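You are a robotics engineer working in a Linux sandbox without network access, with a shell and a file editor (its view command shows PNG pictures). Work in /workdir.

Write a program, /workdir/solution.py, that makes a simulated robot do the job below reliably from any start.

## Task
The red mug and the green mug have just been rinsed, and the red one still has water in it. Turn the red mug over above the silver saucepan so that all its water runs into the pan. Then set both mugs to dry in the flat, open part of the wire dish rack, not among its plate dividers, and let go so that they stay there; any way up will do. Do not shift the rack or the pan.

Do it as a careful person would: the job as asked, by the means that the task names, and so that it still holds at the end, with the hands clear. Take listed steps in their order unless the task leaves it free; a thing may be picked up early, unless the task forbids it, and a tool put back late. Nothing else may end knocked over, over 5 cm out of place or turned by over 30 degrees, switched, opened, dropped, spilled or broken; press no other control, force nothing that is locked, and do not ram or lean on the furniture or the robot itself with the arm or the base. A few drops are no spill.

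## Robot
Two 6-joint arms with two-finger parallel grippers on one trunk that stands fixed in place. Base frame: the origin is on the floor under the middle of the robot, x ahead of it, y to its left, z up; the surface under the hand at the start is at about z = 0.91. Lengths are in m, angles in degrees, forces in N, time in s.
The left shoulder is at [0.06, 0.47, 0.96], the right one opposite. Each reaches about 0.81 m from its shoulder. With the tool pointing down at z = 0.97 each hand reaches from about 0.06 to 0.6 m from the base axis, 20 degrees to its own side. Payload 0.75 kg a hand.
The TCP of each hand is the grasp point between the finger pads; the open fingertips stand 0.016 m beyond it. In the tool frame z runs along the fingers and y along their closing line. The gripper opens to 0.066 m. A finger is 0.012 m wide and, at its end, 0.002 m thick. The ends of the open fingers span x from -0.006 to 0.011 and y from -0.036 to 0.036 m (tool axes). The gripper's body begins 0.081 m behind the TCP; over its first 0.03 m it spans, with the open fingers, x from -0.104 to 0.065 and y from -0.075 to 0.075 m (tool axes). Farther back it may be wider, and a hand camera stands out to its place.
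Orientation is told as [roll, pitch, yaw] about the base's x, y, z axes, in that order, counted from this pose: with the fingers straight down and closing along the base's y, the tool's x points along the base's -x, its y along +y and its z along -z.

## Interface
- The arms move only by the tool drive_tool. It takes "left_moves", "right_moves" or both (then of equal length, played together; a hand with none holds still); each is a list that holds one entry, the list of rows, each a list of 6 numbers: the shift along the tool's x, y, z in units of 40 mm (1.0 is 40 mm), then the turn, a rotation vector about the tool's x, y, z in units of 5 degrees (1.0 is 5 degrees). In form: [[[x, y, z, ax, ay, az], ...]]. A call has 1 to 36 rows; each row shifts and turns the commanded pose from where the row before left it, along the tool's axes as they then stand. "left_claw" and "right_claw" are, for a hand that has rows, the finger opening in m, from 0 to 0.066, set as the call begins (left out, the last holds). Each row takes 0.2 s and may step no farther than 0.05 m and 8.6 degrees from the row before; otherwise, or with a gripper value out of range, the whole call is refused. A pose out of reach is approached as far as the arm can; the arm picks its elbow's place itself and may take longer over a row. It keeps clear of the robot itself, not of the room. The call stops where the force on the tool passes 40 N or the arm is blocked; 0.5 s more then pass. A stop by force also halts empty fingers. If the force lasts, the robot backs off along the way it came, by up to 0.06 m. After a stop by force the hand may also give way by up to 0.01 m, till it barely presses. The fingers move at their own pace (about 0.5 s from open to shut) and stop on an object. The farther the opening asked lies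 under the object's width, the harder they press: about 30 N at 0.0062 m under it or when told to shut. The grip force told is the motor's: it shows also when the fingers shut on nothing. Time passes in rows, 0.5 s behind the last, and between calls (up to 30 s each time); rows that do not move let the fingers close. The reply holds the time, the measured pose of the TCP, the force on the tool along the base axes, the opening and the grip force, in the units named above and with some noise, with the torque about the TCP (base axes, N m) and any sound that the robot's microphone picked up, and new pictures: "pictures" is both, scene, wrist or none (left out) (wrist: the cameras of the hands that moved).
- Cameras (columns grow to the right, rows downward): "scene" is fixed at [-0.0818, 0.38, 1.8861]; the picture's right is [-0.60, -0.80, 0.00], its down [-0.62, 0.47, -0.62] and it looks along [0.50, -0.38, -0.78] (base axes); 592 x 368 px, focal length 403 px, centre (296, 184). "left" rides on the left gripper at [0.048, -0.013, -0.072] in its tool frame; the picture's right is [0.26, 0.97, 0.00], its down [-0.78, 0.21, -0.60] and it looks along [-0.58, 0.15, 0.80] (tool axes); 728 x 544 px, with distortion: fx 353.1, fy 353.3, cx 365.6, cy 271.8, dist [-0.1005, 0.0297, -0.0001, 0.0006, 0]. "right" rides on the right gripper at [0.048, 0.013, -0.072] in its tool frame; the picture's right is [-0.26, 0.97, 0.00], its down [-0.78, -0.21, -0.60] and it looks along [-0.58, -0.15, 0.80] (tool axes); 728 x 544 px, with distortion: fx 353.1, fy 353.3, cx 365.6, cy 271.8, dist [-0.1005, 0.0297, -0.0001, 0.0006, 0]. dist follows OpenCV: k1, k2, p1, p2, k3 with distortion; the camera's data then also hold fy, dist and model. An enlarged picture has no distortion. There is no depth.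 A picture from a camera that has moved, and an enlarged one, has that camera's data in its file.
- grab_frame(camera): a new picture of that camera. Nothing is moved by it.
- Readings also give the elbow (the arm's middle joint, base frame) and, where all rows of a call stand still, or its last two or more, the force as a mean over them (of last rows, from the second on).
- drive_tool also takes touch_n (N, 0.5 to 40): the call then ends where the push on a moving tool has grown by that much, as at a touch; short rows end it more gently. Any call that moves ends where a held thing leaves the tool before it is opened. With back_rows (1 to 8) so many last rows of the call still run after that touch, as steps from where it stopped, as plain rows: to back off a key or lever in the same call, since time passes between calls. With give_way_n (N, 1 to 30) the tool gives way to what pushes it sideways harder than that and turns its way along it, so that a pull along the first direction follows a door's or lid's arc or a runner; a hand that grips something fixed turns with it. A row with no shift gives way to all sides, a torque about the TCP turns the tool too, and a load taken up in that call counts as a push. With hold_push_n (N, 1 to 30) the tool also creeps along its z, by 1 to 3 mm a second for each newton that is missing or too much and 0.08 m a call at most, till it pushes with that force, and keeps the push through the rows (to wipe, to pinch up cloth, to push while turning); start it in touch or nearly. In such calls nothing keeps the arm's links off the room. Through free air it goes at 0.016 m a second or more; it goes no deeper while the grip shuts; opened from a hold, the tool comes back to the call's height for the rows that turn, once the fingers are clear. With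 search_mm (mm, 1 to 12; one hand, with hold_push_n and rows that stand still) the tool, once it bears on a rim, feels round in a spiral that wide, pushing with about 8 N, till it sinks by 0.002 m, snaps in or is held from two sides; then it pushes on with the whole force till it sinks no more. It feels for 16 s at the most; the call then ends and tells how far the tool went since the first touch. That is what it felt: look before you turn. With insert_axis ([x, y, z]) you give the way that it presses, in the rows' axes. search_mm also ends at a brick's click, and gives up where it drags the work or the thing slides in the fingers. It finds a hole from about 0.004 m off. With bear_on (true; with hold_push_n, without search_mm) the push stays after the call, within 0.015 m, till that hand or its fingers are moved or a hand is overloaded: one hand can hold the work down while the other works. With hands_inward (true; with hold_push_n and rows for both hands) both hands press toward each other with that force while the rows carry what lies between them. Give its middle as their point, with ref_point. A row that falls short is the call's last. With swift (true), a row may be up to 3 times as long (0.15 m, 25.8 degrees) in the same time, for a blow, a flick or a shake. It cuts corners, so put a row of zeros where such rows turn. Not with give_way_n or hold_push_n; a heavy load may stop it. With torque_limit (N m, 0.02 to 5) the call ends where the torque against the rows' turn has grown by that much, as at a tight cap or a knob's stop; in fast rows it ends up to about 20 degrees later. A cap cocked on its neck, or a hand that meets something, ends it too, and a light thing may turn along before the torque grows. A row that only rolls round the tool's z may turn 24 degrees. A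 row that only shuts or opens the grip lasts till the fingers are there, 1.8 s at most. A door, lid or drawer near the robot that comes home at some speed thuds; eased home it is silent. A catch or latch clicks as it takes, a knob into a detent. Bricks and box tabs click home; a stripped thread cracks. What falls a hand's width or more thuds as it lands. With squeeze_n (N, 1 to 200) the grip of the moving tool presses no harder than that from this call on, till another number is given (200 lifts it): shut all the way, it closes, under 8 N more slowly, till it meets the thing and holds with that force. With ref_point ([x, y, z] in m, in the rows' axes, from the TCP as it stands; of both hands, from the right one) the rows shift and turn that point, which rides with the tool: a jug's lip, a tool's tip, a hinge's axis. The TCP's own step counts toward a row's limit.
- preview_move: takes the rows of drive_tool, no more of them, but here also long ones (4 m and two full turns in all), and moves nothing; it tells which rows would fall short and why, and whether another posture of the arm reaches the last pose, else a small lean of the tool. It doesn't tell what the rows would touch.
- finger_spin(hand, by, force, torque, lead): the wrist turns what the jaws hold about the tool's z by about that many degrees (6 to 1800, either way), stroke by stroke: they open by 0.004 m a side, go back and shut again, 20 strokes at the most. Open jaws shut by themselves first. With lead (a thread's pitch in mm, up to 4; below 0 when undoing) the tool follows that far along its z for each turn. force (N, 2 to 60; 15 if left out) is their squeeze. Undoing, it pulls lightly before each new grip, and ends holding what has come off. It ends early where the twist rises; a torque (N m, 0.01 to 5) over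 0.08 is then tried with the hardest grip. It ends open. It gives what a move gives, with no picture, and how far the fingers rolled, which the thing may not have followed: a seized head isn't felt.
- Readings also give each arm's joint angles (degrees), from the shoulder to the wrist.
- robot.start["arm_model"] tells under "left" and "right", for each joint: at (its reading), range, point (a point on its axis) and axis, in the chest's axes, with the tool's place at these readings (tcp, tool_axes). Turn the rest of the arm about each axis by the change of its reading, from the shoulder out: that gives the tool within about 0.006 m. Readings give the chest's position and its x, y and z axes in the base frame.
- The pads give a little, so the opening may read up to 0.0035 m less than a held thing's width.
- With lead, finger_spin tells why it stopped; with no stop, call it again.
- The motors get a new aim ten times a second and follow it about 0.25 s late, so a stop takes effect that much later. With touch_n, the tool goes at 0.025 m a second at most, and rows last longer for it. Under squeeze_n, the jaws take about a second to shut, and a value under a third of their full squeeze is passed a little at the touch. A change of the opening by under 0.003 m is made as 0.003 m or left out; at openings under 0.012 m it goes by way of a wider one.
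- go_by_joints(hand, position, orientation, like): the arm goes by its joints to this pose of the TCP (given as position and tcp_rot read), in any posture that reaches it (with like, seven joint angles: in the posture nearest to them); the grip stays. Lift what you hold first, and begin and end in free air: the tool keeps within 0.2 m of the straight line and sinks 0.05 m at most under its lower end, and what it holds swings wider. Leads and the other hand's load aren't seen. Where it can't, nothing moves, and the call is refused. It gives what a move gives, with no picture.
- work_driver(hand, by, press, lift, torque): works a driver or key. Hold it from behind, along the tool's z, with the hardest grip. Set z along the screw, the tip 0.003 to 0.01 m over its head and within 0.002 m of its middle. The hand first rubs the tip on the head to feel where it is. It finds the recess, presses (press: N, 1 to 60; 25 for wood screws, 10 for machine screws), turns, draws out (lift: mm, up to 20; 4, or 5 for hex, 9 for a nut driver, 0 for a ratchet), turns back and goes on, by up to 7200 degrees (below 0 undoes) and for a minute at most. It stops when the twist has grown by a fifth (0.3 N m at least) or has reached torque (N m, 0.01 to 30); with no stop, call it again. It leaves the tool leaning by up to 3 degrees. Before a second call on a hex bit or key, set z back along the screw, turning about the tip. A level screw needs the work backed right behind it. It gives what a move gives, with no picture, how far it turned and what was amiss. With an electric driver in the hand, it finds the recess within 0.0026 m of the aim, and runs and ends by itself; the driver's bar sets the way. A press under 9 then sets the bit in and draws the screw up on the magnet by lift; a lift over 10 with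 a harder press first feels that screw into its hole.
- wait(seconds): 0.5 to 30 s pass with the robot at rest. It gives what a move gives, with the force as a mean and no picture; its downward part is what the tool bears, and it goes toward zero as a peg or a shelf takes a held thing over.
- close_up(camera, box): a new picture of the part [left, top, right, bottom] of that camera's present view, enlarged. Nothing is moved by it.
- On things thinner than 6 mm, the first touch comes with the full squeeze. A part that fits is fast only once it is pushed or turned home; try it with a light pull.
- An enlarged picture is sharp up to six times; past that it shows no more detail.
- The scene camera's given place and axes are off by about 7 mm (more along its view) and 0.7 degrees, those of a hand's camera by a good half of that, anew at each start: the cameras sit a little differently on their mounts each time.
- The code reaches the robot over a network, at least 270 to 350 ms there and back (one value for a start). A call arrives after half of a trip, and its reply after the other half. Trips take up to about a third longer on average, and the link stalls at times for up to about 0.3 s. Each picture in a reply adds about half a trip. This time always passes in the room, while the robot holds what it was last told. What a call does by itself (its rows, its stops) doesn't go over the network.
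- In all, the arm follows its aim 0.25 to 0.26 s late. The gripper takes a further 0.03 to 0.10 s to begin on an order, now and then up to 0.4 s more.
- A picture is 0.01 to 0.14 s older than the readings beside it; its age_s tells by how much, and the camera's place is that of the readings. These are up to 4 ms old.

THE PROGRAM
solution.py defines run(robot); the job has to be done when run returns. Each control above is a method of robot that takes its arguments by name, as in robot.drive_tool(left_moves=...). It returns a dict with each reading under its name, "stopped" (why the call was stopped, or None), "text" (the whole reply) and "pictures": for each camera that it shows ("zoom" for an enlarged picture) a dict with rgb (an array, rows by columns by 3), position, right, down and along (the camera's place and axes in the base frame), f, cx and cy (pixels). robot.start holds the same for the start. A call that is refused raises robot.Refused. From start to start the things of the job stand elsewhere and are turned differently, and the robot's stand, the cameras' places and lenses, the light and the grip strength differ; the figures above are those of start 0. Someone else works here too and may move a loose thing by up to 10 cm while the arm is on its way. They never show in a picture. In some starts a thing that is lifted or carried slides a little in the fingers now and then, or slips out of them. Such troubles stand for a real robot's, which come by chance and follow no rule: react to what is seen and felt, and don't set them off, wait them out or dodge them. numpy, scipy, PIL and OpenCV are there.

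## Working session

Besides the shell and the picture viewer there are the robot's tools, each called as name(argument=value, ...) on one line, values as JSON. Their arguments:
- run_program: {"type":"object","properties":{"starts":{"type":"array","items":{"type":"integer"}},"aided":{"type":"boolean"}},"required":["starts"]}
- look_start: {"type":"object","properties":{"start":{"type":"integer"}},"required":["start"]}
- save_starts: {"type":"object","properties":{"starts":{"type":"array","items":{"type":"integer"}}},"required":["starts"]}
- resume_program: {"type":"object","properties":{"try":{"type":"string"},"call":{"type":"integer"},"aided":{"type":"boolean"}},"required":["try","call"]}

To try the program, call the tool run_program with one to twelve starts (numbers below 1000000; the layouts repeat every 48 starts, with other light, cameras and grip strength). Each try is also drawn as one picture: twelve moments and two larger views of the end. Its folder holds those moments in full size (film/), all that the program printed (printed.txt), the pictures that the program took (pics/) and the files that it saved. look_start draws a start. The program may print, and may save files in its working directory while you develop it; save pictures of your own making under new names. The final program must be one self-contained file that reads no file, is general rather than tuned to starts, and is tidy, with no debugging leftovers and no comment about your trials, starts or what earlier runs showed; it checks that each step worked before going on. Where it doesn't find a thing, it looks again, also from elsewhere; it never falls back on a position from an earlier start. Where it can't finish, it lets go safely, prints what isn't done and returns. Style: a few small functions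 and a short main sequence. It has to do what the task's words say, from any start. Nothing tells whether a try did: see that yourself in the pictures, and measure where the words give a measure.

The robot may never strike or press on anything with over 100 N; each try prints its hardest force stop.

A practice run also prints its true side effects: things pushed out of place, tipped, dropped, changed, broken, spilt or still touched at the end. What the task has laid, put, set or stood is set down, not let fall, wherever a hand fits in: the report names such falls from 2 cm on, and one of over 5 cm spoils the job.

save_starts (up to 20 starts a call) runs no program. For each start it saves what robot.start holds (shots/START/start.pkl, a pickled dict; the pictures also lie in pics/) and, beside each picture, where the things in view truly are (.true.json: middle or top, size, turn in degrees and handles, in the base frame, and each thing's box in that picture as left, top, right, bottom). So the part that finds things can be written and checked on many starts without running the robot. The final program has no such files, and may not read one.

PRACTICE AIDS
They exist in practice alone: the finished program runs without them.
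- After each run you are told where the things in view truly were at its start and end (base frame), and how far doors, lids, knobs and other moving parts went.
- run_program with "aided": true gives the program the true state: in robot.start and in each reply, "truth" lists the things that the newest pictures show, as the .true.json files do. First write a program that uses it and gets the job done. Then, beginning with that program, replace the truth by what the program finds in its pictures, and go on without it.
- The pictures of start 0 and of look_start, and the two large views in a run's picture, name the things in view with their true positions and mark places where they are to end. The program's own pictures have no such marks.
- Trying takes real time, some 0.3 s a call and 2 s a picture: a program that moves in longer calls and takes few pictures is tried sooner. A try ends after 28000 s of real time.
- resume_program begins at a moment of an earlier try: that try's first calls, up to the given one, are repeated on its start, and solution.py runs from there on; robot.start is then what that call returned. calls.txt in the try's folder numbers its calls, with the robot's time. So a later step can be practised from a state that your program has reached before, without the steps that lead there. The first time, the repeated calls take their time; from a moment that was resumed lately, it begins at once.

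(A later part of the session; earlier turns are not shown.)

```bash
cd /workdir; for s in 10 14 31; do echo "=== $s"; cut -c1-230 runs/018_start$s/out.txt; done
```

```text
=== 10
[4 11] locate dish rack 0.07 (0.813 0.209 0.910 h-90 t0) T(0.820 0.200 0.910 h-90 t0) m=(1053, 1154) rack=0.69
[6 11] locate saucepan 0.07 (0.672 -0.162 0.910 h-7 t0) T(0.681 -0.161 0.910 h-9 t0) pan=0.79 at=[ 0.672 -0.162]
[8 11] locate red mug 0.07 (0.503 0.027 0.910 h13 t0) T(0.512 0.027 0.909 h12 t0) tilt0 m=(107, 214)
[10 11] locate green mug 0.07 (0.534 0.179 0.910 h3 t0) T(0.545 0.175 0.909 h4 t0) tilt0 m=(113, 213)
[13 34] align left [-17.   9.  -3.] m=(985, 1155) rack=0.63
[18 62] align right [-9.  7. -8.] m=(942, 1155) rack=0.54
[21 78] locate red mug 0.11 (0.503 0.027 0.910 h12 t0) T(0.512 0.027 0.909 h12 t0) tilt0 m=(110, 214)
[24 91] locate red mug 0.12 (0.492 0.047 0.910 h28 t0) T(0.512 0.027 0.909 h12 t0) tilt0 m=(85, 214)
[24 91] plan [1.7 2.5 1.6 2.9 0.9 2.6 3.5 5.  8.2] [-17.15  -0.85  35.     0.12 109.66   6.59 146.59  54.51   0.14] 1.67
[24 91] == pick_up right
[26 99]   confirm [-1.8 10.3 -0.8] (0.499 0.041 0.909 h29 t3) m=(79, 161)
[31 105]   confirm [ 5.  -2.  -1.8] (0.503 0.042 0.908 h28 t4) m=(60, 174)
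[34 109]   confirm [ 1.5 -2.9  0.5] (0.505 0.039 0.908 h28 t4) m=(54, 166)
[41 123]   grasp slid 12.6 tip(lean 35 t 10.5 r -36.0 z 76.1) tip(lean 32 t 2.7 r -34.7 z 73.6) w 0.0063 (0.437 -0.045 1.062 h16 t4) T(0.443 -0.060 1.065 h1 t0) tilt2 m=(60, 179)
[41 123] plan [1.5 2.4 1.4 2.9] [110.44  14.37 150.    41.76   0.14] 1.21
[44 130] locate dish rack 0.11 (0.813 0.209 0.910 h-90 t0) T(0.820 0.200 0.910 h-90 t0) m=(1051, 1154) rack=0.68
[45 130] locate saucepan 0.11 (0.674 -0.160 0.910 h-8 t0) T(0.681 -0.161 0.910 h-9 t0) pan=0.82 at=[ 0.674 -0.16 ]
[46 130] locate green mug 0.11 (0.534 0.180 0.910 h3 t0) T(0.545 0.175 0.909 h4 t0) tilt0 m=(118, 213)
[47 130]   grasp slid 2.0 tip(lean 32 t 2.7 r -34.7 z 73.6) tip(lean 31 t 3.1 r -35.0 z 72.8) w 0.0063 (0.583 -0.256 1.070 h-26 t1) T(0.586 -0.262 1.077 h-44 t0) tilt3 m=(60, 180)
[47 130] == pour right
[54 160]   grasp slid 2.6 tip(lean 31 t 3.1 r -35.0 z 72.8) tip(lean 31 t 3.3 r -32.8 z 73.1) w 0.0063 (0.696 -0.178 1.295 h31 t144) T(0.661 -0.153 1.231 h44 t0) tilt151 m=(67, 180)
[57 171] plan [ 0.   0.  -5.   2.9] [  0.11  -0.02 -12.76   0.03  12.    20.9 ] 1.55
[57 171] plan [7.1 6.  0.7 2.6] [ -0.08   0.02 -16.95   0.12   0.     0.  ] 0.22
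[60 179] locate dish rack 0.11 (0.813 0.209 0.910 h-90 t0) T(0.820 0.200 0.910 h-90 t0) m=(1047, 1154) rack=0.68
[61 179] locate saucepan 0.11 (0.674 -0.160 0.910 h-8 t0) T(0.681 -0.161 0.910 h-9 t0) pan=0.8 at=[ 0.674 -0.16 ]
[62 179] locate green mug 0.11 (0.534 0.179 0.910 h3 t0) T(0.545 0.175 0.909 h4 t0) tilt0 m=(117, 213)
[63 179]   grasp slid 3.1 tip(lean 31 t 3.3 r -32.8 z 73.1) tip(lean 30 t 3.4 r -34.3 z 73.0) w 0.0055 (0.410 -0.059 1.061 h18 t2) T(0.418 -0.069 1.065 h3 t0) tilt5 m=(62, 179)
[63 179] == put_down right
[73 201]   lowered [ 3.7 -1.8 -4.2] [ 4.6 -1.8  4.5] [8.3, 7.5, 13.2] (0.495 0.031 0.906 h18 t2)
[78 217] locate red mug 0.11 (0.486 0.025 0.910 h3 t0) T(0.498 0.023 0.909 h4 t0) tilt0 m=(118, 214)
[79 217] locate green mug 0.11 (0.534 0.180 0.910 h3 t0) T(0.545 0.175 0.909 h4 t0) tilt0 m=(120, 213)
[82 228] locate green mug 0.12 (0.534 0.177 0.910 h-1 t0) T(0.545 0.175 0.909 h4 t0) tilt0 m=(153, 214)
[82 228] plan [1.5 0.9 1.6 2.7 3.2 2.7 5.9 3.3 4. ] [-2.99 -0.85 34.35  0.03 -0.14  0.    7.36  0.   11.79 25.64] 1.05
[82 228] == pick_up left
[85 238]   confirm [4.8 0.  1.7] (0.546 0.181 0.912 h-1 t4) m=(130, 189)
[88 242]   confirm [-0.5  0.1  1. ] (0.546 0.182 0.913 h-1 t5) m=(99, 178)
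[90 244]   confirm [-0.5 -0.2 -0.8] (0.545 0.182 0.912 h-1 t5) m=(64, 185)
[95 254]   grasp slid 10.6 tip(lean 34 t 10.3 r -36.0 z 75.9) tip(lean 35 t 0.5 r -38.3 z 76.4) w 0.0063 (0.530 0.193 1.033 h-16 t3) T(0.533 0.186 1.031 h-12 t0) tilt3 m=(70, 195)
[95 254] plan [1.1 0.7 1.2 2.8] [-0.14 -0.01  9.38  0.02  6.9  17.93] 0.54
[100 264] locate dish rack 0.11 (0.813 0.209 0.910 h-90 t0) T(0.820 0.200 0.910 h-90 t0) m=(1047, 1154) rack=0.67
[101 264] locate saucepan 0.11 (0.674 -0.160 0.910 h-8 t0) T(0.681 -0.161 0.910 h-9 t0) pan=0.79 at=[ 0.674 -0.16 ]
[102 264] locate red mug 0.11 (0.486 0.025 0.910 h3 t0) T(0.498 0.023 0.909 h4 t0) tilt0 m=(131, 214)
[103 264]   grasp slid 9.4 tip(lean 35 t 0.5 r -38.3 z 76.4) tip(lean 30 t -1.5 r -39.6 z 75.3) w 0.0059 (0.713 0.356 1.075 h18 t23) T(0.700 0.346 1.069 h21 t0) tilt20 m=(84, 202)
[103 264] == put_down left
[110 282]   lowered [-5.1 -1.6 -1.3] [-1.1 -5.5 10.3] [7.2, -5.4, 10.8] (0.721 0.348 0.938 h16 t8)
[115 298] locate green mug 0.11 (0.706 0.349 0.934 h20 t0) T(0.716 0.339 0.933 h20 t0) tilt0 m=(110, 213)
[116 298] locate red mug 0.11 (0.486 0.025 0.910 h4 t0) T(0.498 0.023 0.909 h4 t0) tilt0 m=(120, 214)
[119 310] locate red mug 0.12 (0.485 0.025 0.910 h-2 t0) T(0.498 0.023 0.909 h4 t0) tilt0 m=(115, 214)
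[119 310] plan [ 0.8  0.5  0.6  2.7  2.8  2.8  2.4  8.4 10. ] [24.41  0.65 35.    0.08 -0.01 -0.01 18.48  0.01 12.   23.82] 1.37
[119 310] == pick_up left
[122 320]   confirm [1.7 7.  0.1] (0.492 0.032 0.910 h-0 t2) m=(79, 148)
[125 324]   confirm [-0.2 -0.5 -1.5] (0.492 0.032 0.909 h-2 t3) m=(64, 155)
[127 326]   confirm [-0.4 -0.3 -0.7] (0.492 0.032 0.908 h-2 t3) m=(44, 161)
[134 340]   grasp slid 20.8 tip(lean 35 t 10.5 r 36.0 z 76.1) tip(lean 29 t -1.8 r 34.0 z 76.2) w 0.0059 (0.453 0.081 1.045 h15 t7) T(0.453 0.074 1.046 h21 t0) tilt1 m=(48, 186)
[134 340] plan [0.3 0.2 0.3 2.7] [-0.02 -0.01 19.47  0.02 11.99 21.06] 0.93
[135 346] STOP stopped in row 13 (left hand): the held thing left the tool; the commanded pose is now the measured one []
[135 346] Setback: the mug is not in the fingers
[138 357] locate red mug 0.11 None T(0.516 0.126 0.893 h-163 t0) tilt89 m=(18, 214)
[140 357] locate red mug 0.07 None T(0.516 0.126 0.893 h-163 t0) tilt89 m=(32, 213)
[141 357] locate red mug 0.07 None T(0.516 0.126 0.893 h-163 t0) tilt89 m=(27, 213)
[142 357] locate red mug 0.07 None T(0.516 0.126 0.893 h-163 t0) tilt89 m=(8, 214)
[143 357] locate red mug 0.07 None T(0.516 0.126 0.893 h-163 t0) tilt89 m=(5, 214)
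[145 369] locate red mug 0.2 None T(0.516 0.126 0.893 h-163 t0) tilt89 m=(34, 214)
[147 373] locate red mug 0.2 None T(0.516 0.126 0.893 h-163 t0) tilt89 m=(24, 214)
[149 376] locate red mug 0.2 None T(0.716 0.339 0.933 h20 t0) tilt0 m=(23, 213)
[152 391] locate red mug 0.2 None T(0.516 0.126 0.893 h-163 t0) tilt89 m=(14, 211)
[154 394] locate red mug 0.2 None T(0.516 0.126 0.893 h-163 t0) tilt89 m=(20, 213)
[156 398] locate red mug 0.2 None T(0.516 0.126 0.893 h-163 t0) tilt89 m=(17, 214)
[156 398] Setback: the red mug is not to be seen
[158 405] locate red mug 0.11 None T(0.516 0.126 0.893 h-163 t0) tilt89 m=(25, 213)
[160 405] locate red mug 0.07 None T(0.516 0.126 0.893 h-163 t0) tilt89 m=(31, 213)
[161 405] locate red mug 0.07 None T(0.516 0.126 0.893 h-163 t0) tilt89 m=(26, 213)
[162 405] locate red mug 0.07 None T(0.516 0.126 0.893 h-163 t0) tilt89 m=(8, 214)
[163 405] locate red mug 0.07 None T(0.516 0.126 0.893 h-163 t0) tilt89 m=(14, 213)
[165 417] locate red mug 0.2 None T(0.516 0.126 0.893 h-163 t0) tilt89 m=(34, 214)
[167 420] locate red mug 0.2 None T(0.516 0.126 0.893 h-163 t0) tilt89 m=(13, 213)
[169 424] locate red mug 0.2 None T(0.716 0.339 0.933 h20 t0) tilt0 m=(21, 214)
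[172 439] locate red mug 0.2 None T(0.516 0.126 0.893 h-163 t0) tilt89 m=(16, 214)
[174 442] locate red mug 0.2 None T(0.516 0.126 0.893 h-163 t0) tilt89 m=(20, 214)
[176 446] locate red mug 0.2 None T(0.516 0.126 0.893 h-163 t0) tilt89 m=(15, 214)
[176 446] Setback: the red mug is not to be seen
[178 452] locate red mug 0.11 None T(0.516 0.126 0.893 h-163 t0) tilt89 m=(26, 213)
[180 452] locate red mug 0.07 None T(0.516 0.126 0.893 h-163 t0) tilt89 m=(31, 213)
[181 452] locate red mug 0.07 None T(0.516 0.126 0.893 h-163 t0) tilt89 m=(29, 213)
[182 452] locate red mug 0.07 None T(0.516 0.126 0.893 h-163 t0) tilt89 m=(7, 214)
[183 452] locate red mug 0.07 None T(0.516 0.126 0.893 h-163 t0) tilt89 m=(13, 213)
[185 464] locate red mug 0.2 None T(0.516 0.126 0.893 h-163 t0) tilt89 m=(36, 214)
[187 468] locate red mug 0.2 None T(0.516 0.126 0.893 h-163 t0) tilt89 m=(32, 207)
[189 472] locate red mug 0.2 None T(0.716 0.339 0.933 h20 t0) tilt0 m=(23, 214)
[192 486] locate red mug 0.2 None T(0.516 0.126 0.893 h-163 t0) tilt89 m=(10, 214)
[194 489] locate red mug 0.2 None T(0.516 0.126 0.893 h-163 t0) tilt89 m=(20, 213)
[196 493] locate red mug 0.2 None T(0.516 0.126 0.893 h-163 t0) tilt89 m=(13, 214)
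[196 493] Setback: the red mug is not to be seen
[198 500] locate red mug 0.11 None T(0.516 0.126 0.893 h-163 t0) tilt89 m=(17, 213)
[200 500] locate red mug 0.07 None T(0.516 0.126 0.893 h-163 t0) tilt89 m=(30, 213)
[201 500] locate red mug 0.07 None T(0.516 0.126 0.893 h-163 t0) tilt89 m=(27, 213)
[202 500] locate red mug 0.07 None T(0.516 0.126 0.893 h-163 t0) tilt89 m=(6, 214)
[203 500] locate red mug 0.07 None T(0.516 0.126 0.893 h-163 t0) tilt89 m=(14, 206)
[205 512] locate red mug 0.2 None T(0.516 0.126 0.893 h-163 t0) tilt89 m=(33, 214)
[207 516] locate red mug 0.2 None T(0.516 0.126 0.893 h-163 t0) tilt89 m=(32, 206)
[209 519] locate red mug 0.2 None T(0.716 0.339 0.933 h20 t0) tilt0 m=(23, 213)
[212 533] locate red mug 0.2 None T(0.516 0.126 0.893 h-163 t0) tilt89 m=(13, 210)
[214 537] locate red mug 0.2 None T(0.516 0.126 0.893 h-163 t0) tilt89 m=(19, 213)
[216 541] locate red mug 0.2 None T(0.516 0.126 0.893 h-163 t0) tilt89 m=(19, 214)
[216 541] Setback: the red mug is not to be seen
[218 547] locate red mug 0.11 None T(0.516 0.126 0.893 h-163 t0) tilt89 m=(25, 213)
[220 547] locate red mug 0.07 None T(0.516 0.126 0.893 h-163 t0) tilt89 m=(33, 213)
[221 547] locate red mug 0.07 None T(0.516 0.126 0.893 h-163 t0) tilt89 m=(26, 213)
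[222 547] locate red mug 0.07 None T(0.516 0.126 0.893 h-163 t0) tilt89 m=(7, 214)
[223 547] locate red mug 0.07 None T(0.516 0.126 0.893 h-163 t0) tilt89 m=(12, 206)
[225 560] locate red mug 0.2 None T(0.516 0.126 0.893 h-163 t0) tilt89 m=(35, 214)
[227 563] locate red mug 0.2 None T(0.516 0.126 0.893 h-163 t0) tilt89 m=(13, 213)
[229 567] locate red mug 0.2 None T(0.716 0.339 0.933 h20 t0) tilt0 m=(21, 214)
[232 581] locate red mug 0.2 None T(0.516 0.126 0.893 h-163 t0) tilt89 m=(13, 188)
[234 584] locate red mug 0.2 None T(0.516 0.126 0.893 h-163 t0) tilt89 m=(18, 213)
[236 588] locate red mug 0.2 None T(0.516 0.126 0.893 h-163 t0) tilt89 m=(16, 214)
[236 588] Setback: the red mug is not to be seen
[238 595] locate red mug 0.11 None T(0.516 0.126 0.893 h-163 t0) tilt89 m=(27, 213)
[240 595] locate red mug 0.07 None T(0.516 0.126 0.893 h-163 t0) tilt89 m=(31, 213)
[241 595] locate red mug 0.07 None T(0.516 0.126 0.893 h-163 t0) tilt89 m=(24, 213)
[242 595] locate red mug 0.07 None T(0.516 0.126 0.893 h-163 t0) tilt89 m=(8, 214)
[243 595] locate red mug 0.07 None T(0.516 0.126 0.893 h-163 t0) tilt89 m=(4, 213)
[245 607] locate red mug 0.2 None T(0.516 0.126 0.893 h-163 t0) tilt89 m=(36, 214)
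[247 610] locate red mug 0.2 None T(0.516 0.126 0.893 h-163 t0) tilt89 m=(32, 207)
[249 614] locate red mug 0.2 None T(0.716 0.339 0.933 h20 t0) tilt0 m=(24, 214)
[252 629] locate red mug 0.2 None T(0.516 0.126 0.893 h-163 t0) tilt89 m=(10, 214)
[254 632] locate red mug 0.2 None T(0.516 0.126 0.893 h-163 t0) tilt89 m=(19, 213)
[256 636] locate red mug 0.2 None T(0.516 0.126 0.893 h-163 t0) tilt89 m=(18, 214)
[256 636] Setback: the red mug is not to be seen
[257 643] Not done: stand both mugs in the flat part of the rack
[257 643] END cpu 73
=== 14
[4 11] locate dish rack 0.07 (0.684 0.215 0.910 h84 t0) T(0.672 0.195 0.910 h85 t0) m=(1092, 1155) rack=0.73
[6 11] locate saucepan 0.07 (0.556 -0.242 0.910 h172 t0) T(0.544 -0.246 0.910 h173 t0) pan=0.83 at=[ 0.556 -0.242]
[8 11] locate red mug 0.07 (0.373 -0.018 0.910 h-54 t0) T(0.366 -0.031 0.909 h-36 t0) tilt0 m=(132, 214)
[10 11] locate green mug 0.07 (0.334 0.224 0.910 h-16 t0) T(0.328 0.204 0.909 h-17 t0) tilt0 m=(133, 213)
[13 34] align left [14. 20. -2.] m=(808, 974) rack=0.68
[18 60] align right [ 7. 23.  1.] m=(889, 1112) rack=0.57
[21 77] locate red mug 0.11 (0.373 -0.018 0.910 h-54 t0) T(0.366 -0.031 0.909 h-36 t0) tilt0 m=(128, 214)
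[24 87] locate red mug 0.12 (0.370 -0.008 0.910 h-37 t0) T(0.366 -0.031 0.909 h-36 t0) tilt0 m=(94, 214)
[24 87] plan [ 2.3  2.6  1.6  2.1  2.3  2.6  4.5  4.5 13. ] [ 58.44   1.    26.     0.01 -67.09 -22.94 107.84  49.94   0.  ] 1.08
[24 87] == pick_up right
[26 96]   confirm [-1.9  8.3  4.9] (0.370 -0.007 0.915 h-38 t2) m=(79, 204)
[28 99]   confirm [ 1.  -0.5 -1.2] (0.371 -0.007 0.914 h-37 t2) m=(68, 194)
[31 102]   confirm [ 0.9 -0.6 -1. ] (0.372 -0.007 0.913 h-37 t2) m=(53, 197)
[36 112]   grasp slid 16.7 tip(lean 26 t 7.8 r 36.0 z 73.8) tip(lean 22 t 4.1 r 34.8 z 82.8) w 0.0053 (0.358 -0.007 1.045 h-32 t6) T(0.355 -0.031 1.039 h-27 t0) tilt5 m=(76, 204)
[36 112] plan [2.  2.6 1.5 1.6] [-78.67 -21.57 122.71  40.38   0.01] 0.91
[39 119] locate dish rack 0.11 (0.684 0.215 0.910 h84 t0) T(0.672 0.195 0.910 h85 t0) m=(1094, 1155) rack=0.73
[40 119] locate saucepan 0.11 (0.554 -0.240 0.910 h173 t0) T(0.544 -0.246 0.910 h173 t0) pan=0.71 at=[ 0.554 -0.24 ]
[41 119] locate green mug 0.11 (0.334 0.224 0.910 h-16 t0) T(0.328 0.204 0.909 h-17 t0) tilt0 m=(129, 213)
[42 119]   grasp slid 1.5 tip(lean 22 t 4.1 r 34.8 z 82.8) tip(lean 22 t 4.1 r 34.5 z 83.1) w 0.0053 (0.521 -0.202 1.061 h-79 t1) T(0.516 -0.225 1.060 h-74 t0) tilt2 m=(75, 202)
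[42 119] == pour right
[49 148]   grasp slid 15.2 tip(lean 22 t 4.1 r 34.5 z 83.1) tip(lean 18 t -1.9 r 34.4 z 86.3) w 0.0053 (0.546 -0.204 1.296 h-158 t137) T(0.543 -0.248 1.204 h-161 t0) tilt137 m=(96, 214)
[52 158] plan [ 0.   0.9 -6.1  2.9] [-0.11  0.02 14.17  0.01 12.   22.34] 1.51
[52 158] plan [7.5 6.2 1.9 2.7] [-0.04  0.02  7.95  0.09  0.    0.  ] 0.12
[54 166] locate dish rack 0.11 (0.684 0.215 0.910 h84 t0) T(0.672 0.195 0.910 h85 t0) m=(1097, 1155) rack=0.72
[55 166] locate saucepan 0.11 (0.554 -0.240 0.910 h173 t0) T(0.544 -0.246 0.910 h173 t0) pan=0.85 at=[ 0.554 -0.24 ]
[56 166] locate green mug 0.11 (0.333 0.226 0.910 h-14 t0) T(0.328 0.204 0.909 h-17 t0) tilt0 m=(123, 213)
[57 166]   grasp slid 12.9 tip(lean 18 t -1.9 r 34.4 z 86.3) tip(lean 16 t 2.8 r 33.6 z 85.6) w 0.0047 (0.291 -0.014 1.060 h-75 t7) T(0.290 -0.038 1.056 h-63 t0) tilt6 m=(90, 214)
[57 166] plan [7.8 7.2 1.9 2.7] [-0.04  0.02 34.21  0.09  0.    0.  ] 0.13
[59 176] locate dish rack 0.11 (0.684 0.215 0.910 h84 t0) T(0.672 0.195 0.910 h85 t0) m=(1092, 1155) rack=0.73
[60 176] locate saucepan 0.11 (0.554 -0.240 0.910 h173 t0) T(0.544 -0.246 0.910 h173 t0) pan=0.85 at=[ 0.554 -0.24 ]
[61 176] locate green mug 0.11 (0.334 0.224 0.910 h-16 t0) T(0.328 0.204 0.909 h-17 t0) tilt0 m=(134, 213)
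[62 176]   grasp slid 3.4 tip(lean 16 t 2.8 r 33.6 z 85.6) tip(lean 15 t 3.0 r 34.4 z 86.7) w 0.0036 (0.298 -0.015 1.064 h-51 t1) T(0.293 -0.038 1.063 h-35 t0) tilt1 m=(101, 214)
[62 176] == put_down right
[69 194]   lowered [ 0.7 -0.7  2. ] [ 4.  -2.3  4.7] [8.6, 13.7, 19.3] (0.346 0.063 0.912 h-51 t1)
[74 210] locate red mug 0.11 (0.349 0.055 0.910 h-52 t0) T(0.342 0.041 0.909 h-34 t0) tilt0 m=(121, 213)
[75 210] locate green mug 0.11 (0.334 0.223 0.910 h-14 t0) T(0.328 0.204 0.909 h-17 t0) tilt0 m=(126, 213)
[77 219] locate green mug 0.12 (0.332 0.221 0.910 h-19 t0) T(0.328 0.204 0.909 h-17 t0) tilt0 m=(169, 214)
[77 219] plan [1.5 1.5 1.6 2.8 2.6 2.6 4.3 4.4 9.9] [17.52 -1.   35.    0.    0.14  0.02 -3.45  0.02  7.46 18.64] 0.92
[77 219] == pick_up left
[79 227]   confirm [ 1.3  0.8 -4.1] (0.337 0.223 0.906 h-18 t1) m=(119, 184)
[82 231]   confirm [2.3 0.8 0.3] (0.339 0.224 0.906 h-19 t1) m=(96, 183)
[84 233]   confirm [ 1.4  0.4 -0. ] (0.340 0.224 0.906 h-19 t1) m=(59, 187)
[88 242]   grasp slid 7.6 tip(lean 35 t 10.5 r -36.0 z 76.1) tip(lean 32 t 9.3 r -33.1 z 76.6) w 0.0055 (0.344 0.218 1.049 h-19 t3) T(0.332 0.199 1.054 h-19 t0) tilt3 m=(62, 193)
[88 242] plan [1.3 1.5 1.5 2.7] [ 0.14  0.03 -0.09  0.01  9.09 20.27] 0.61
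[92 254] STOP stopped in row 2 (left hand): the force on the tool passed its limit at 40 N (the readings are from after the stop); the commanded pose is now the measured one []
[93 256] STOP stopped in row 2 (left hand): the force on the tool passed its limit at 40 N (the readings are from after the stop); the commanded pose is now the measured one []
[95 257] locate dish rack 0.11 (0.684 0.215 0.910 h84 t0) T(0.672 0.195 0.910 h85 t0) m=(1104, 1155) rack=0.75
[96 257] locate saucepan 0.11 (0.554 -0.240 0.910 h172 t0) T(0.544 -0.246 0.910 h173 t0) pan=0.86 at=[ 0.554 -0.24 ]
[97 257] locate red mug 0.11 (0.349 0.054 0.910 h-51 t0) T(0.342 0.041 0.909 h-34 t0) tilt0 m=(123, 213)
[98 257]   grasp slid 5.6 tip(lean 32 t 9.3 r -33.1 z 76.6) tip(lean 29 t 8.1 r -33.3 z 74.4) w 0.0044 (0.738 0.356 1.075 h-2 t22) T(0.706 0.339 1.082 h-6 t0) tilt21 m=(83, 194)
[98 257] == put_down left
[108 276]   lowered [-0.2 -3.4 -1.9] [ 1.6 -5.3  7.9] [24.5, -8.2, 14.9] (0.751 0.349 0.938 h-2 t11)
[113 292] locate green mug 0.11 (0.747 0.360 0.934 h-19 t0) T(0.732 0.336 0.933 h-17 t0) tilt0 m=(117, 213)
[114 292] locate red mug 0.11 (0.349 0.054 0.910 h-52 t0) T(0.342 0.041 0.909 h-34 t0) tilt0 m=(122, 213)
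[117 303] locate red mug 0.12 (0.346 0.062 0.910 h-35 t0) T(0.342 0.041 0.909 h-34 t0) tilt0 m=(127, 214)
[117 303] plan [ 1.   1.2  0.9  2.8  4.   2.7  7.4  7.5 11.4] [-34.12  -0.41  35.     0.03   0.05   0.01 -14.2    0.02  12.    23.93] 1.28
[117 303] == pick_up left
[121 313]   confirm [2.2 9.3 1.2] (0.351 0.062 0.911 h-39 t1) m=(89, 170)
[124 316]   confirm [ 2.3 -0.2 -0. ] (0.354 0.059 0.911 h-35 t3) m=(93, 182)
[126 318]   confirm [ 1.5  0.9 -0.2] (0.355 0.059 0.911 h-35 t3) m=(84, 184)
[129 327] SOUND ['heard: thud, thud, thud']
[129 327] STOP stopped in row 19 (left hand): the held thing left the tool; the commanded pose is now the measured one []
[129 327] Setback: the mug is not in the fingers
[132 338] locate red mug 0.11 None T(0.732 0.336 0.933 h-17 t0) tilt0 m=(0, 213)
[134 338] locate red mug 0.07 None T(0.732 0.336 0.933 h-17 t0) tilt0 m=(3, 214)
[135 338] locate red mug 0.07 None T(0.732 0.336 0.933 h-17 t0) tilt0 m=(1, 214)
[136 338] locate red mug 0.07 None T(0.732 0.336 0.933 h-17 t0) tilt0 m=(0, 214)
[137 338] locate red mug 0.07 None T(0.732 0.336 0.933 h-17 t0) tilt0 m=(1, 214)
[139 350] locate red mug 0.2 None T(0.732 0.336 0.933 h-17 t0) tilt0 m=(17, 214)
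[141 354] locate red mug 0.2 None T(0.732 0.336 0.933 h-17 t0) tilt0 m=(0, 214)
[143 358] locate red mug 0.2 None T(0.732 0.336 0.933 h-17 t0) tilt0 m=(15, 213)
[146 372] locate red mug 0.2 None T(0.732 0.336 0.933 h-17 t0) tilt0 m=(14, 214)
[148 376] locate red mug 0.2 None T(0.732 0.336 0.933 h-17 t0) tilt0 m=(0, 214)
[150 379] locate red mug 0.2 None T(0.619 -0.594 0.909 h-120 t0) tilt0 m=(0, 213)
[150 379] Setback: the red mug is not to be seen
[152 386] locate red mug 0.11 None T(0.732 0.336 0.933 h-17 t0) tilt0 m=(0, 213)
[154 386] locate red mug 0.07 None T(0.732 0.336 0.933 h-17 t0) tilt0 m=(5, 214)
[155 386] locate red mug 0.07 None T(0.732 0.336 0.933 h-17 t0) tilt0 m=(1, 214)
[156 386] locate red mug 0.07 None T(0.732 0.336 0.933 h-17 t0) tilt0 m=(0, 214)
[157 386] locate red mug 0.07 None T(0.732 0.336 0.933 h-17 t0) tilt0 m=(1, 214)
[159 398] locate red mug 0.2 None T(0.732 0.336 0.933 h-17 t0) tilt0 m=(7, 214)
[161 401] locate red mug 0.2 None T(0.732 0.336 0.933 h-17 t0) tilt0 m=(0, 214)
[163 405] locate red mug 0.2 None T(0.732 0.336 0.933 h-17 t0) tilt0 m=(11, 214)
[166 419] locate red mug 0.2 None T(0.732 0.336 0.933 h-17 t0) tilt0 m=(17, 213)
[168 423] locate red mug 0.2 None T(0.732 0.336 0.933 h-17 t0) tilt0 m=(0, 214)
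[170 426] locate red mug 0.2 None T(0.619 -0.594 0.909 h-120 t0) tilt0 m=(0, 213)
[170 426] Setback: the red mug is not to be seen
[172 433] locate red mug 0.11 None T(0.732 0.336 0.933 h-17 t0) tilt0 m=(0, 213)
[174 433] locate red mug 0.07 None T(0.732 0.336 0.933 h-17 t0) tilt0 m=(2, 214)
[175 433] locate red mug 0.07 None T(0.732 0.336 0.933 h-17 t0) tilt0 m=(0, 214)
[176 433] locate red mug 0.07 None T(0.732 0.336 0.933 h-17 t0) tilt0 m=(2, 214)
[177 433] locate red mug 0.07 None T(0.732 0.336 0.933 h-17 t0) tilt0 m=(1, 214)
[179 444] locate red mug 0.2 None T(0.732 0.336 0.933 h-17 t0) tilt0 m=(5, 213)
[181 448] locate red mug 0.2 None T(0.732 0.336 0.933 h-17 t0) tilt0 m=(0, 214)
[183 452] locate red mug 0.2 None T(0.732 0.336 0.933 h-17 t0) tilt0 m=(16, 214)
[186 466] locate red mug 0.2 None T(0.732 0.336 0.933 h-17 t0) tilt0 m=(15, 214)
[188 470] locate red mug 0.2 None T(0.732 0.336 0.933 h-17 t0) tilt0 m=(0, 214)
[190 473] locate red mug 0.2 None T(0.619 -0.594 0.909 h-120 t0) tilt0 m=(0, 214)
[190 473] Setback: the red mug is not to be seen
[192 480] locate red mug 0.11 None T(0.732 0.336 0.933 h-17 t0) tilt0 m=(0, 213)
[194 480] locate red mug 0.07 None T(0.732 0.336 0.933 h-17 t0) tilt0 m=(3, 214)
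[195 480] locate red mug 0.07 None T(0.732 0.336 0.933 h-17 t0) tilt0 m=(1, 214)
[196 480] locate red mug 0.07 None T(0.732 0.336 0.933 h-17 t0) tilt0 m=(0, 214)
[197 480] locate red mug 0.07 None T(0.732 0.336 0.933 h-17 t0) tilt0 m=(1, 214)
[199 491] locate red mug 0.2 None T(0.732 0.336 0.933 h-17 t0) tilt0 m=(5, 214)
[201 495] locate red mug 0.2 None T(0.732 0.336 0.933 h-17 t0) tilt0 m=(0, 214)
[203 498] locate red mug 0.2 None T(0.732 0.336 0.933 h-17 t0) tilt0 m=(10, 214)
[206 512] locate red mug 0.2 None T(0.732 0.336 0.933 h-17 t0) tilt0 m=(20, 214)
[208 516] locate red mug 0.2 None T(0.732 0.336 0.933 h-17 t0) tilt0 m=(0, 214)
[210 519] locate red mug 0.2 None T(0.619 -0.594 0.909 h-120 t0) tilt0 m=(0, 214)
[210 519] Setback: the red mug is not to be seen
[212 526] locate red mug 0.11 None T(0.732 0.336 0.933 h-17 t0) tilt0 m=(0, 213)
[214 526] locate red mug 0.07 None T(0.732 0.336 0.933 h-17 t0) tilt0 m=(5, 214)
[215 526] locate red mug 0.07 None T(0.732 0.336 0.933 h-17 t0) tilt0 m=(1, 214)
[216 526] locate red mug 0.07 None T(0.732 0.336 0.933 h-17 t0) tilt0 m=(1, 214)
[217 526] locate red mug 0.07 None T(0.732 0.336 0.933 h-17 t0) tilt0 m=(0, 214)
[219 538] locate red mug 0.2 None T(0.732 0.336 0.933 h-17 t0) tilt0 m=(2, 214)
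[221 541] locate red mug 0.2 None T(0.732 0.336 0.933 h-17 t0) tilt0 m=(0, 214)
[223 544] locate red mug 0.2 None T(0.732 0.336 0.933 h-17 t0) tilt0 m=(10, 198)
[226 559] locate red mug 0.2 None T(0.732 0.336 0.933 h-17 t0) tilt0 m=(16, 214)
[228 562] locate red mug 0.2 None T(0.732 0.336 0.933 h-17 t0) tilt0 m=(0, 214)
[230 566] locate red mug 0.2 None T(0.619 -0.594 0.909 h-120 t0) tilt0 m=(0, 214)
[230 566] Setback: the red mug is not to be seen
[232 572] locate red mug 0.11 None T(0.732 0.336 0.933 h-17 t0) tilt0 m=(0, 213)
[234 572] locate red mug 0.07 None T(0.732 0.336 0.933 h-17 t0) tilt0 m=(6, 214)
[235 572] locate red mug 0.07 None T(0.732 0.336 0.933 h-17 t0) tilt0 m=(1, 214)
[236 572] locate red mug 0.07 None T(0.732 0.336 0.933 h-17 t0) tilt0 m=(0, 214)
[237 572] locate red mug 0.07 None T(0.732 0.336 0.933 h-17 t0) tilt0 m=(1, 214)
[239 584] locate red mug 0.2 None T(0.732 0.336 0.933 h-17 t0) tilt0 m=(2, 214)
[241 588] locate red mug 0.2 None T(0.732 0.336 0.933 h-17 t0) tilt0 m=(0, 214)
[243 591] locate red mug 0.2 None T(0.732 0.336 0.933 h-17 t0) tilt0 m=(11, 211)
[246 605] locate red mug 0.2 None T(0.732 0.336 0.933 h-17 t0) tilt0 m=(14, 214)
[248 609] locate red mug 0.2 None T(0.732 0.336 0.933 h-17 t0) tilt0 m=(0, 214)
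[250 612] locate red mug 0.2 None T(0.619 -0.594 0.909 h-120 t0) tilt0 m=(0, 214)
[250 612] Setback: the red mug is not to be seen
[251 619] Not done: stand both mugs in the flat part of the rack
[251 619] END cpu 77
=== 31
[4 11] locate dish rack 0.07 (0.627 0.217 0.910 h-90 t0) T(0.620 0.200 0.910 h-90 t0) m=(1095, 1155) rack=0.69
[6 11] locate saucepan 0.07 (0.532 -0.178 0.910 h165 t0) T(0.528 -0.187 0.910 h163 t0) pan=0.82 at=[ 0.532 -0.178]
[8 11] locate red mug 0.07 (0.317 0.152 0.910 h-106 t0) T(0.315 0.141 0.909 h-122 t0) tilt0 m=(121, 214)
[10 11] locate green mug 0.07 (0.385 0.319 0.910 h-108 t0) T(0.383 0.304 0.909 h-134 t0) tilt0 m=(98, 213)
[12 32] align left [ 8. 13. -6.] m=(923, 1137) rack=0.59
[16 57] align right [ 4. 12. -8.] m=(911, 1150) rack=0.54
[19 74] locate red mug 0.11 (0.316 0.152 0.910 h-106 t0) T(0.315 0.141 0.909 h-122 t0) tilt0 m=(121, 213)
[22 88] locate red mug 0.12 (0.313 0.167 0.910 h-120 t0) T(0.315 0.141 0.909 h-122 t0) tilt0 m=(83, 214)
[22 88] plan [3.3 2.6 1.5 3.3 1.3 2.6 1.9 5.2 6.8] [-11.06  -0.25  35.     0.11  75.56  24.   112.5   46.89   0.  ] 1.31
[22 88] == pick_up right
[25 97]   confirm [ 1.3 10.2 -2.5] (0.315 0.164 0.908 h-120 t2) m=(75, 168)
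[27 99]   confirm [ 1.  -2.5 -1.7] (0.317 0.162 0.906 h-120 t2) m=(65, 158)
[29 101]   confirm [ 0.  -2.2 -0.6] (0.318 0.160 0.905 h-120 t2) m=(50, 165)
[36 116]   grasp slid 20.5 tip(lean 35 t 10.5 r -36.0 z 76.1) tip(lean 25 t 5.7 r -30.4 z 76.1) w 0.0057 (0.287 0.070 1.064 h-123 t11) T(0.279 0.042 1.061 h-130 t0) tilt5 m=(67, 181)
[36 116] plan [2.  2.6 1.2 2.9] [ 77.57  19.14 122.48  45.24   0.01] 0.92
[39 124] locate dish rack 0.11 None T(0.620 0.200 0.910 h-90 t0) m=(866, 1155) rack=0.46
[40 124] locate saucepan 0.11 None T(0.528 -0.187 0.910 h163 t0) pan=0.43 at=[ 0.458 -0.24 ]
[41 124] locate green mug 0.11 (0.385 0.319 0.910 h-107 t0) T(0.383 0.304 0.909 h-134 t0) tilt0 m=(112, 213)
[42 124]   grasp slid 11.3 tip(lean 25 t 5.7 r -30.4 z 76.1) tip(lean 20 t 1.6 r -30.6 z 77.0) w 0.0053 (0.544 -0.234 1.068 h162 t5) T(0.535 -0.244 1.073 h157 t0) tilt3 m=(72, 184)
[42 124] == pour right
[49 153]   grasp slid 9.4 tip(lean 20 t 1.6 r -30.6 z 77.0) tip(lean 15 t 0.1 r -32.2 z 77.6) w 0.0047 (0.556 -0.206 1.293 h-179 t140) T(0.526 -0.200 1.224 h-179 t0) tilt143 m=(84, 192)
[52 162] plan [ 0.   0.  -2.4  2.9] [ 0.14 -0.02  2.35  0.04 11.94 18.84] 1.51
[52 162] plan [ 5.8  6.2 -2.5  2.8] [ -0.09  -0.   -32.38   0.12   0.     0.  ] 0.26
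[52 162] Setback: the red mug can't be set down
[52 162] plan [ 0.2  0.  -2.6  2.9] [ 0.14 -0.01 -0.    0.04 12.   25.47] 1.54
[52 162] plan [ 5.8  6.2 -2.5  2.8] [ -0.09  -0.   -32.07   0.12   0.     0.  ] 0.26
[52 162] Setback: the red mug can't be set down
[52 162] plan [ 0.1  0.  -2.5  2.9] [ 0.14 -0.02  4.29  0.02 12.   22.15] 1.50
[52 162] plan [ 5.8  6.2 -2.5  2.8] [ -0.09  -0.   -32.43   0.12   0.     0.  ] 0.26
[52 162] Setback: the red mug can't be set down
[52 162] plan [ 0.1  0.1 -2.5  2.9] [ 0.14 -0.02  5.19  0.01 12.   25.08] 1.51
[52 162] plan [ 5.8  6.2 -2.5  2.8] [ -0.09  -0.   -32.32   0.12   0.     0.  ] 0.26
[52 162] Setback: the red mug can't be set down
[52 162] plan [ 0.   0.1 -2.5  2.9] [ 0.14 -0.02  3.63  0.04 11.99 23.51] 1.53
[52 162] plan [ 5.8  6.2 -2.5  2.8] [ -0.09  -0.   -32.37   0.12   0.     0.  ] 0.26
[52 162] Setback: the red mug can't be set down
[52 162] plan [ 0.1  0.1 -2.6  2.9] [ 0.14 -0.02  6.2   0.02 11.48 24.54] 1.50
[52 162] plan [ 5.8  6.2 -2.5  2.8] [ -0.09  -0.   -32.34   0.12   0.     0.  ] 0.26
[52 162] Setback: the red mug can't be set down
[52 162] plan [ 0.1  0.1 -2.5  2.9] [ 0.14 -0.02  3.33  0.02 11.99 25.27] 1.52
[52 162] plan [ 5.8  6.2 -2.5  2.8] [ -0.09  -0.   -32.29   0.12   0.     0.  ] 0.26
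[52 162] Setback: the red mug can't be set down
[52 162] plan [ 5.8  6.2 -2.5  2.8] [ -0.09  -0.   -32.44   0.12   0.     0.  ] 0.26
[52 162] Setback: the red mug can't be set down
[52 162] plan [ 5.8  6.2 -2.5  2.8] [ -0.09  -0.   -32.49   0.12   0.     0.  ] 0.26
[52 162] Setback: the red mug can't be set down
[52 162] plan [ 5.8  6.2 -2.5  2.8] [ -0.09  -0.   -32.5    0.12   0.     0.  ] 0.26
[52 162] Setback: the red mug can't be set down
[52 162] plan [ 5.8  6.2 -2.5  2.8] [ -0.09  -0.   -32.3    0.12   0.     0.  ] 0.26
[52 162] Setback: the red mug can't be set down
[52 162] plan [ 5.8  6.2 -2.5  2.8] [ -0.09  -0.   -32.2    0.12   0.     0.  ] 0.26
[52 162] Setback: the red mug can't be set down
[52 162] plan [ 5.8  6.2 -2.5  2.8] [ -0.09  -0.   -32.36   0.12   0.     0.  ] 0.26
[52 162] Setback: the red mug can't be set down
[52 162] plan [ 5.8  6.2 -2.5  2.8] [ -0.09  -0.   -32.26   0.12   0.     0.  ] 0.26
[52 162] Setback: the red mug can't be set down
[52 162] Not done: stand both mugs in the flat part of the rack
[52 162] Not done: put everything down and take the hands away
[52 162] END cpu 56
```

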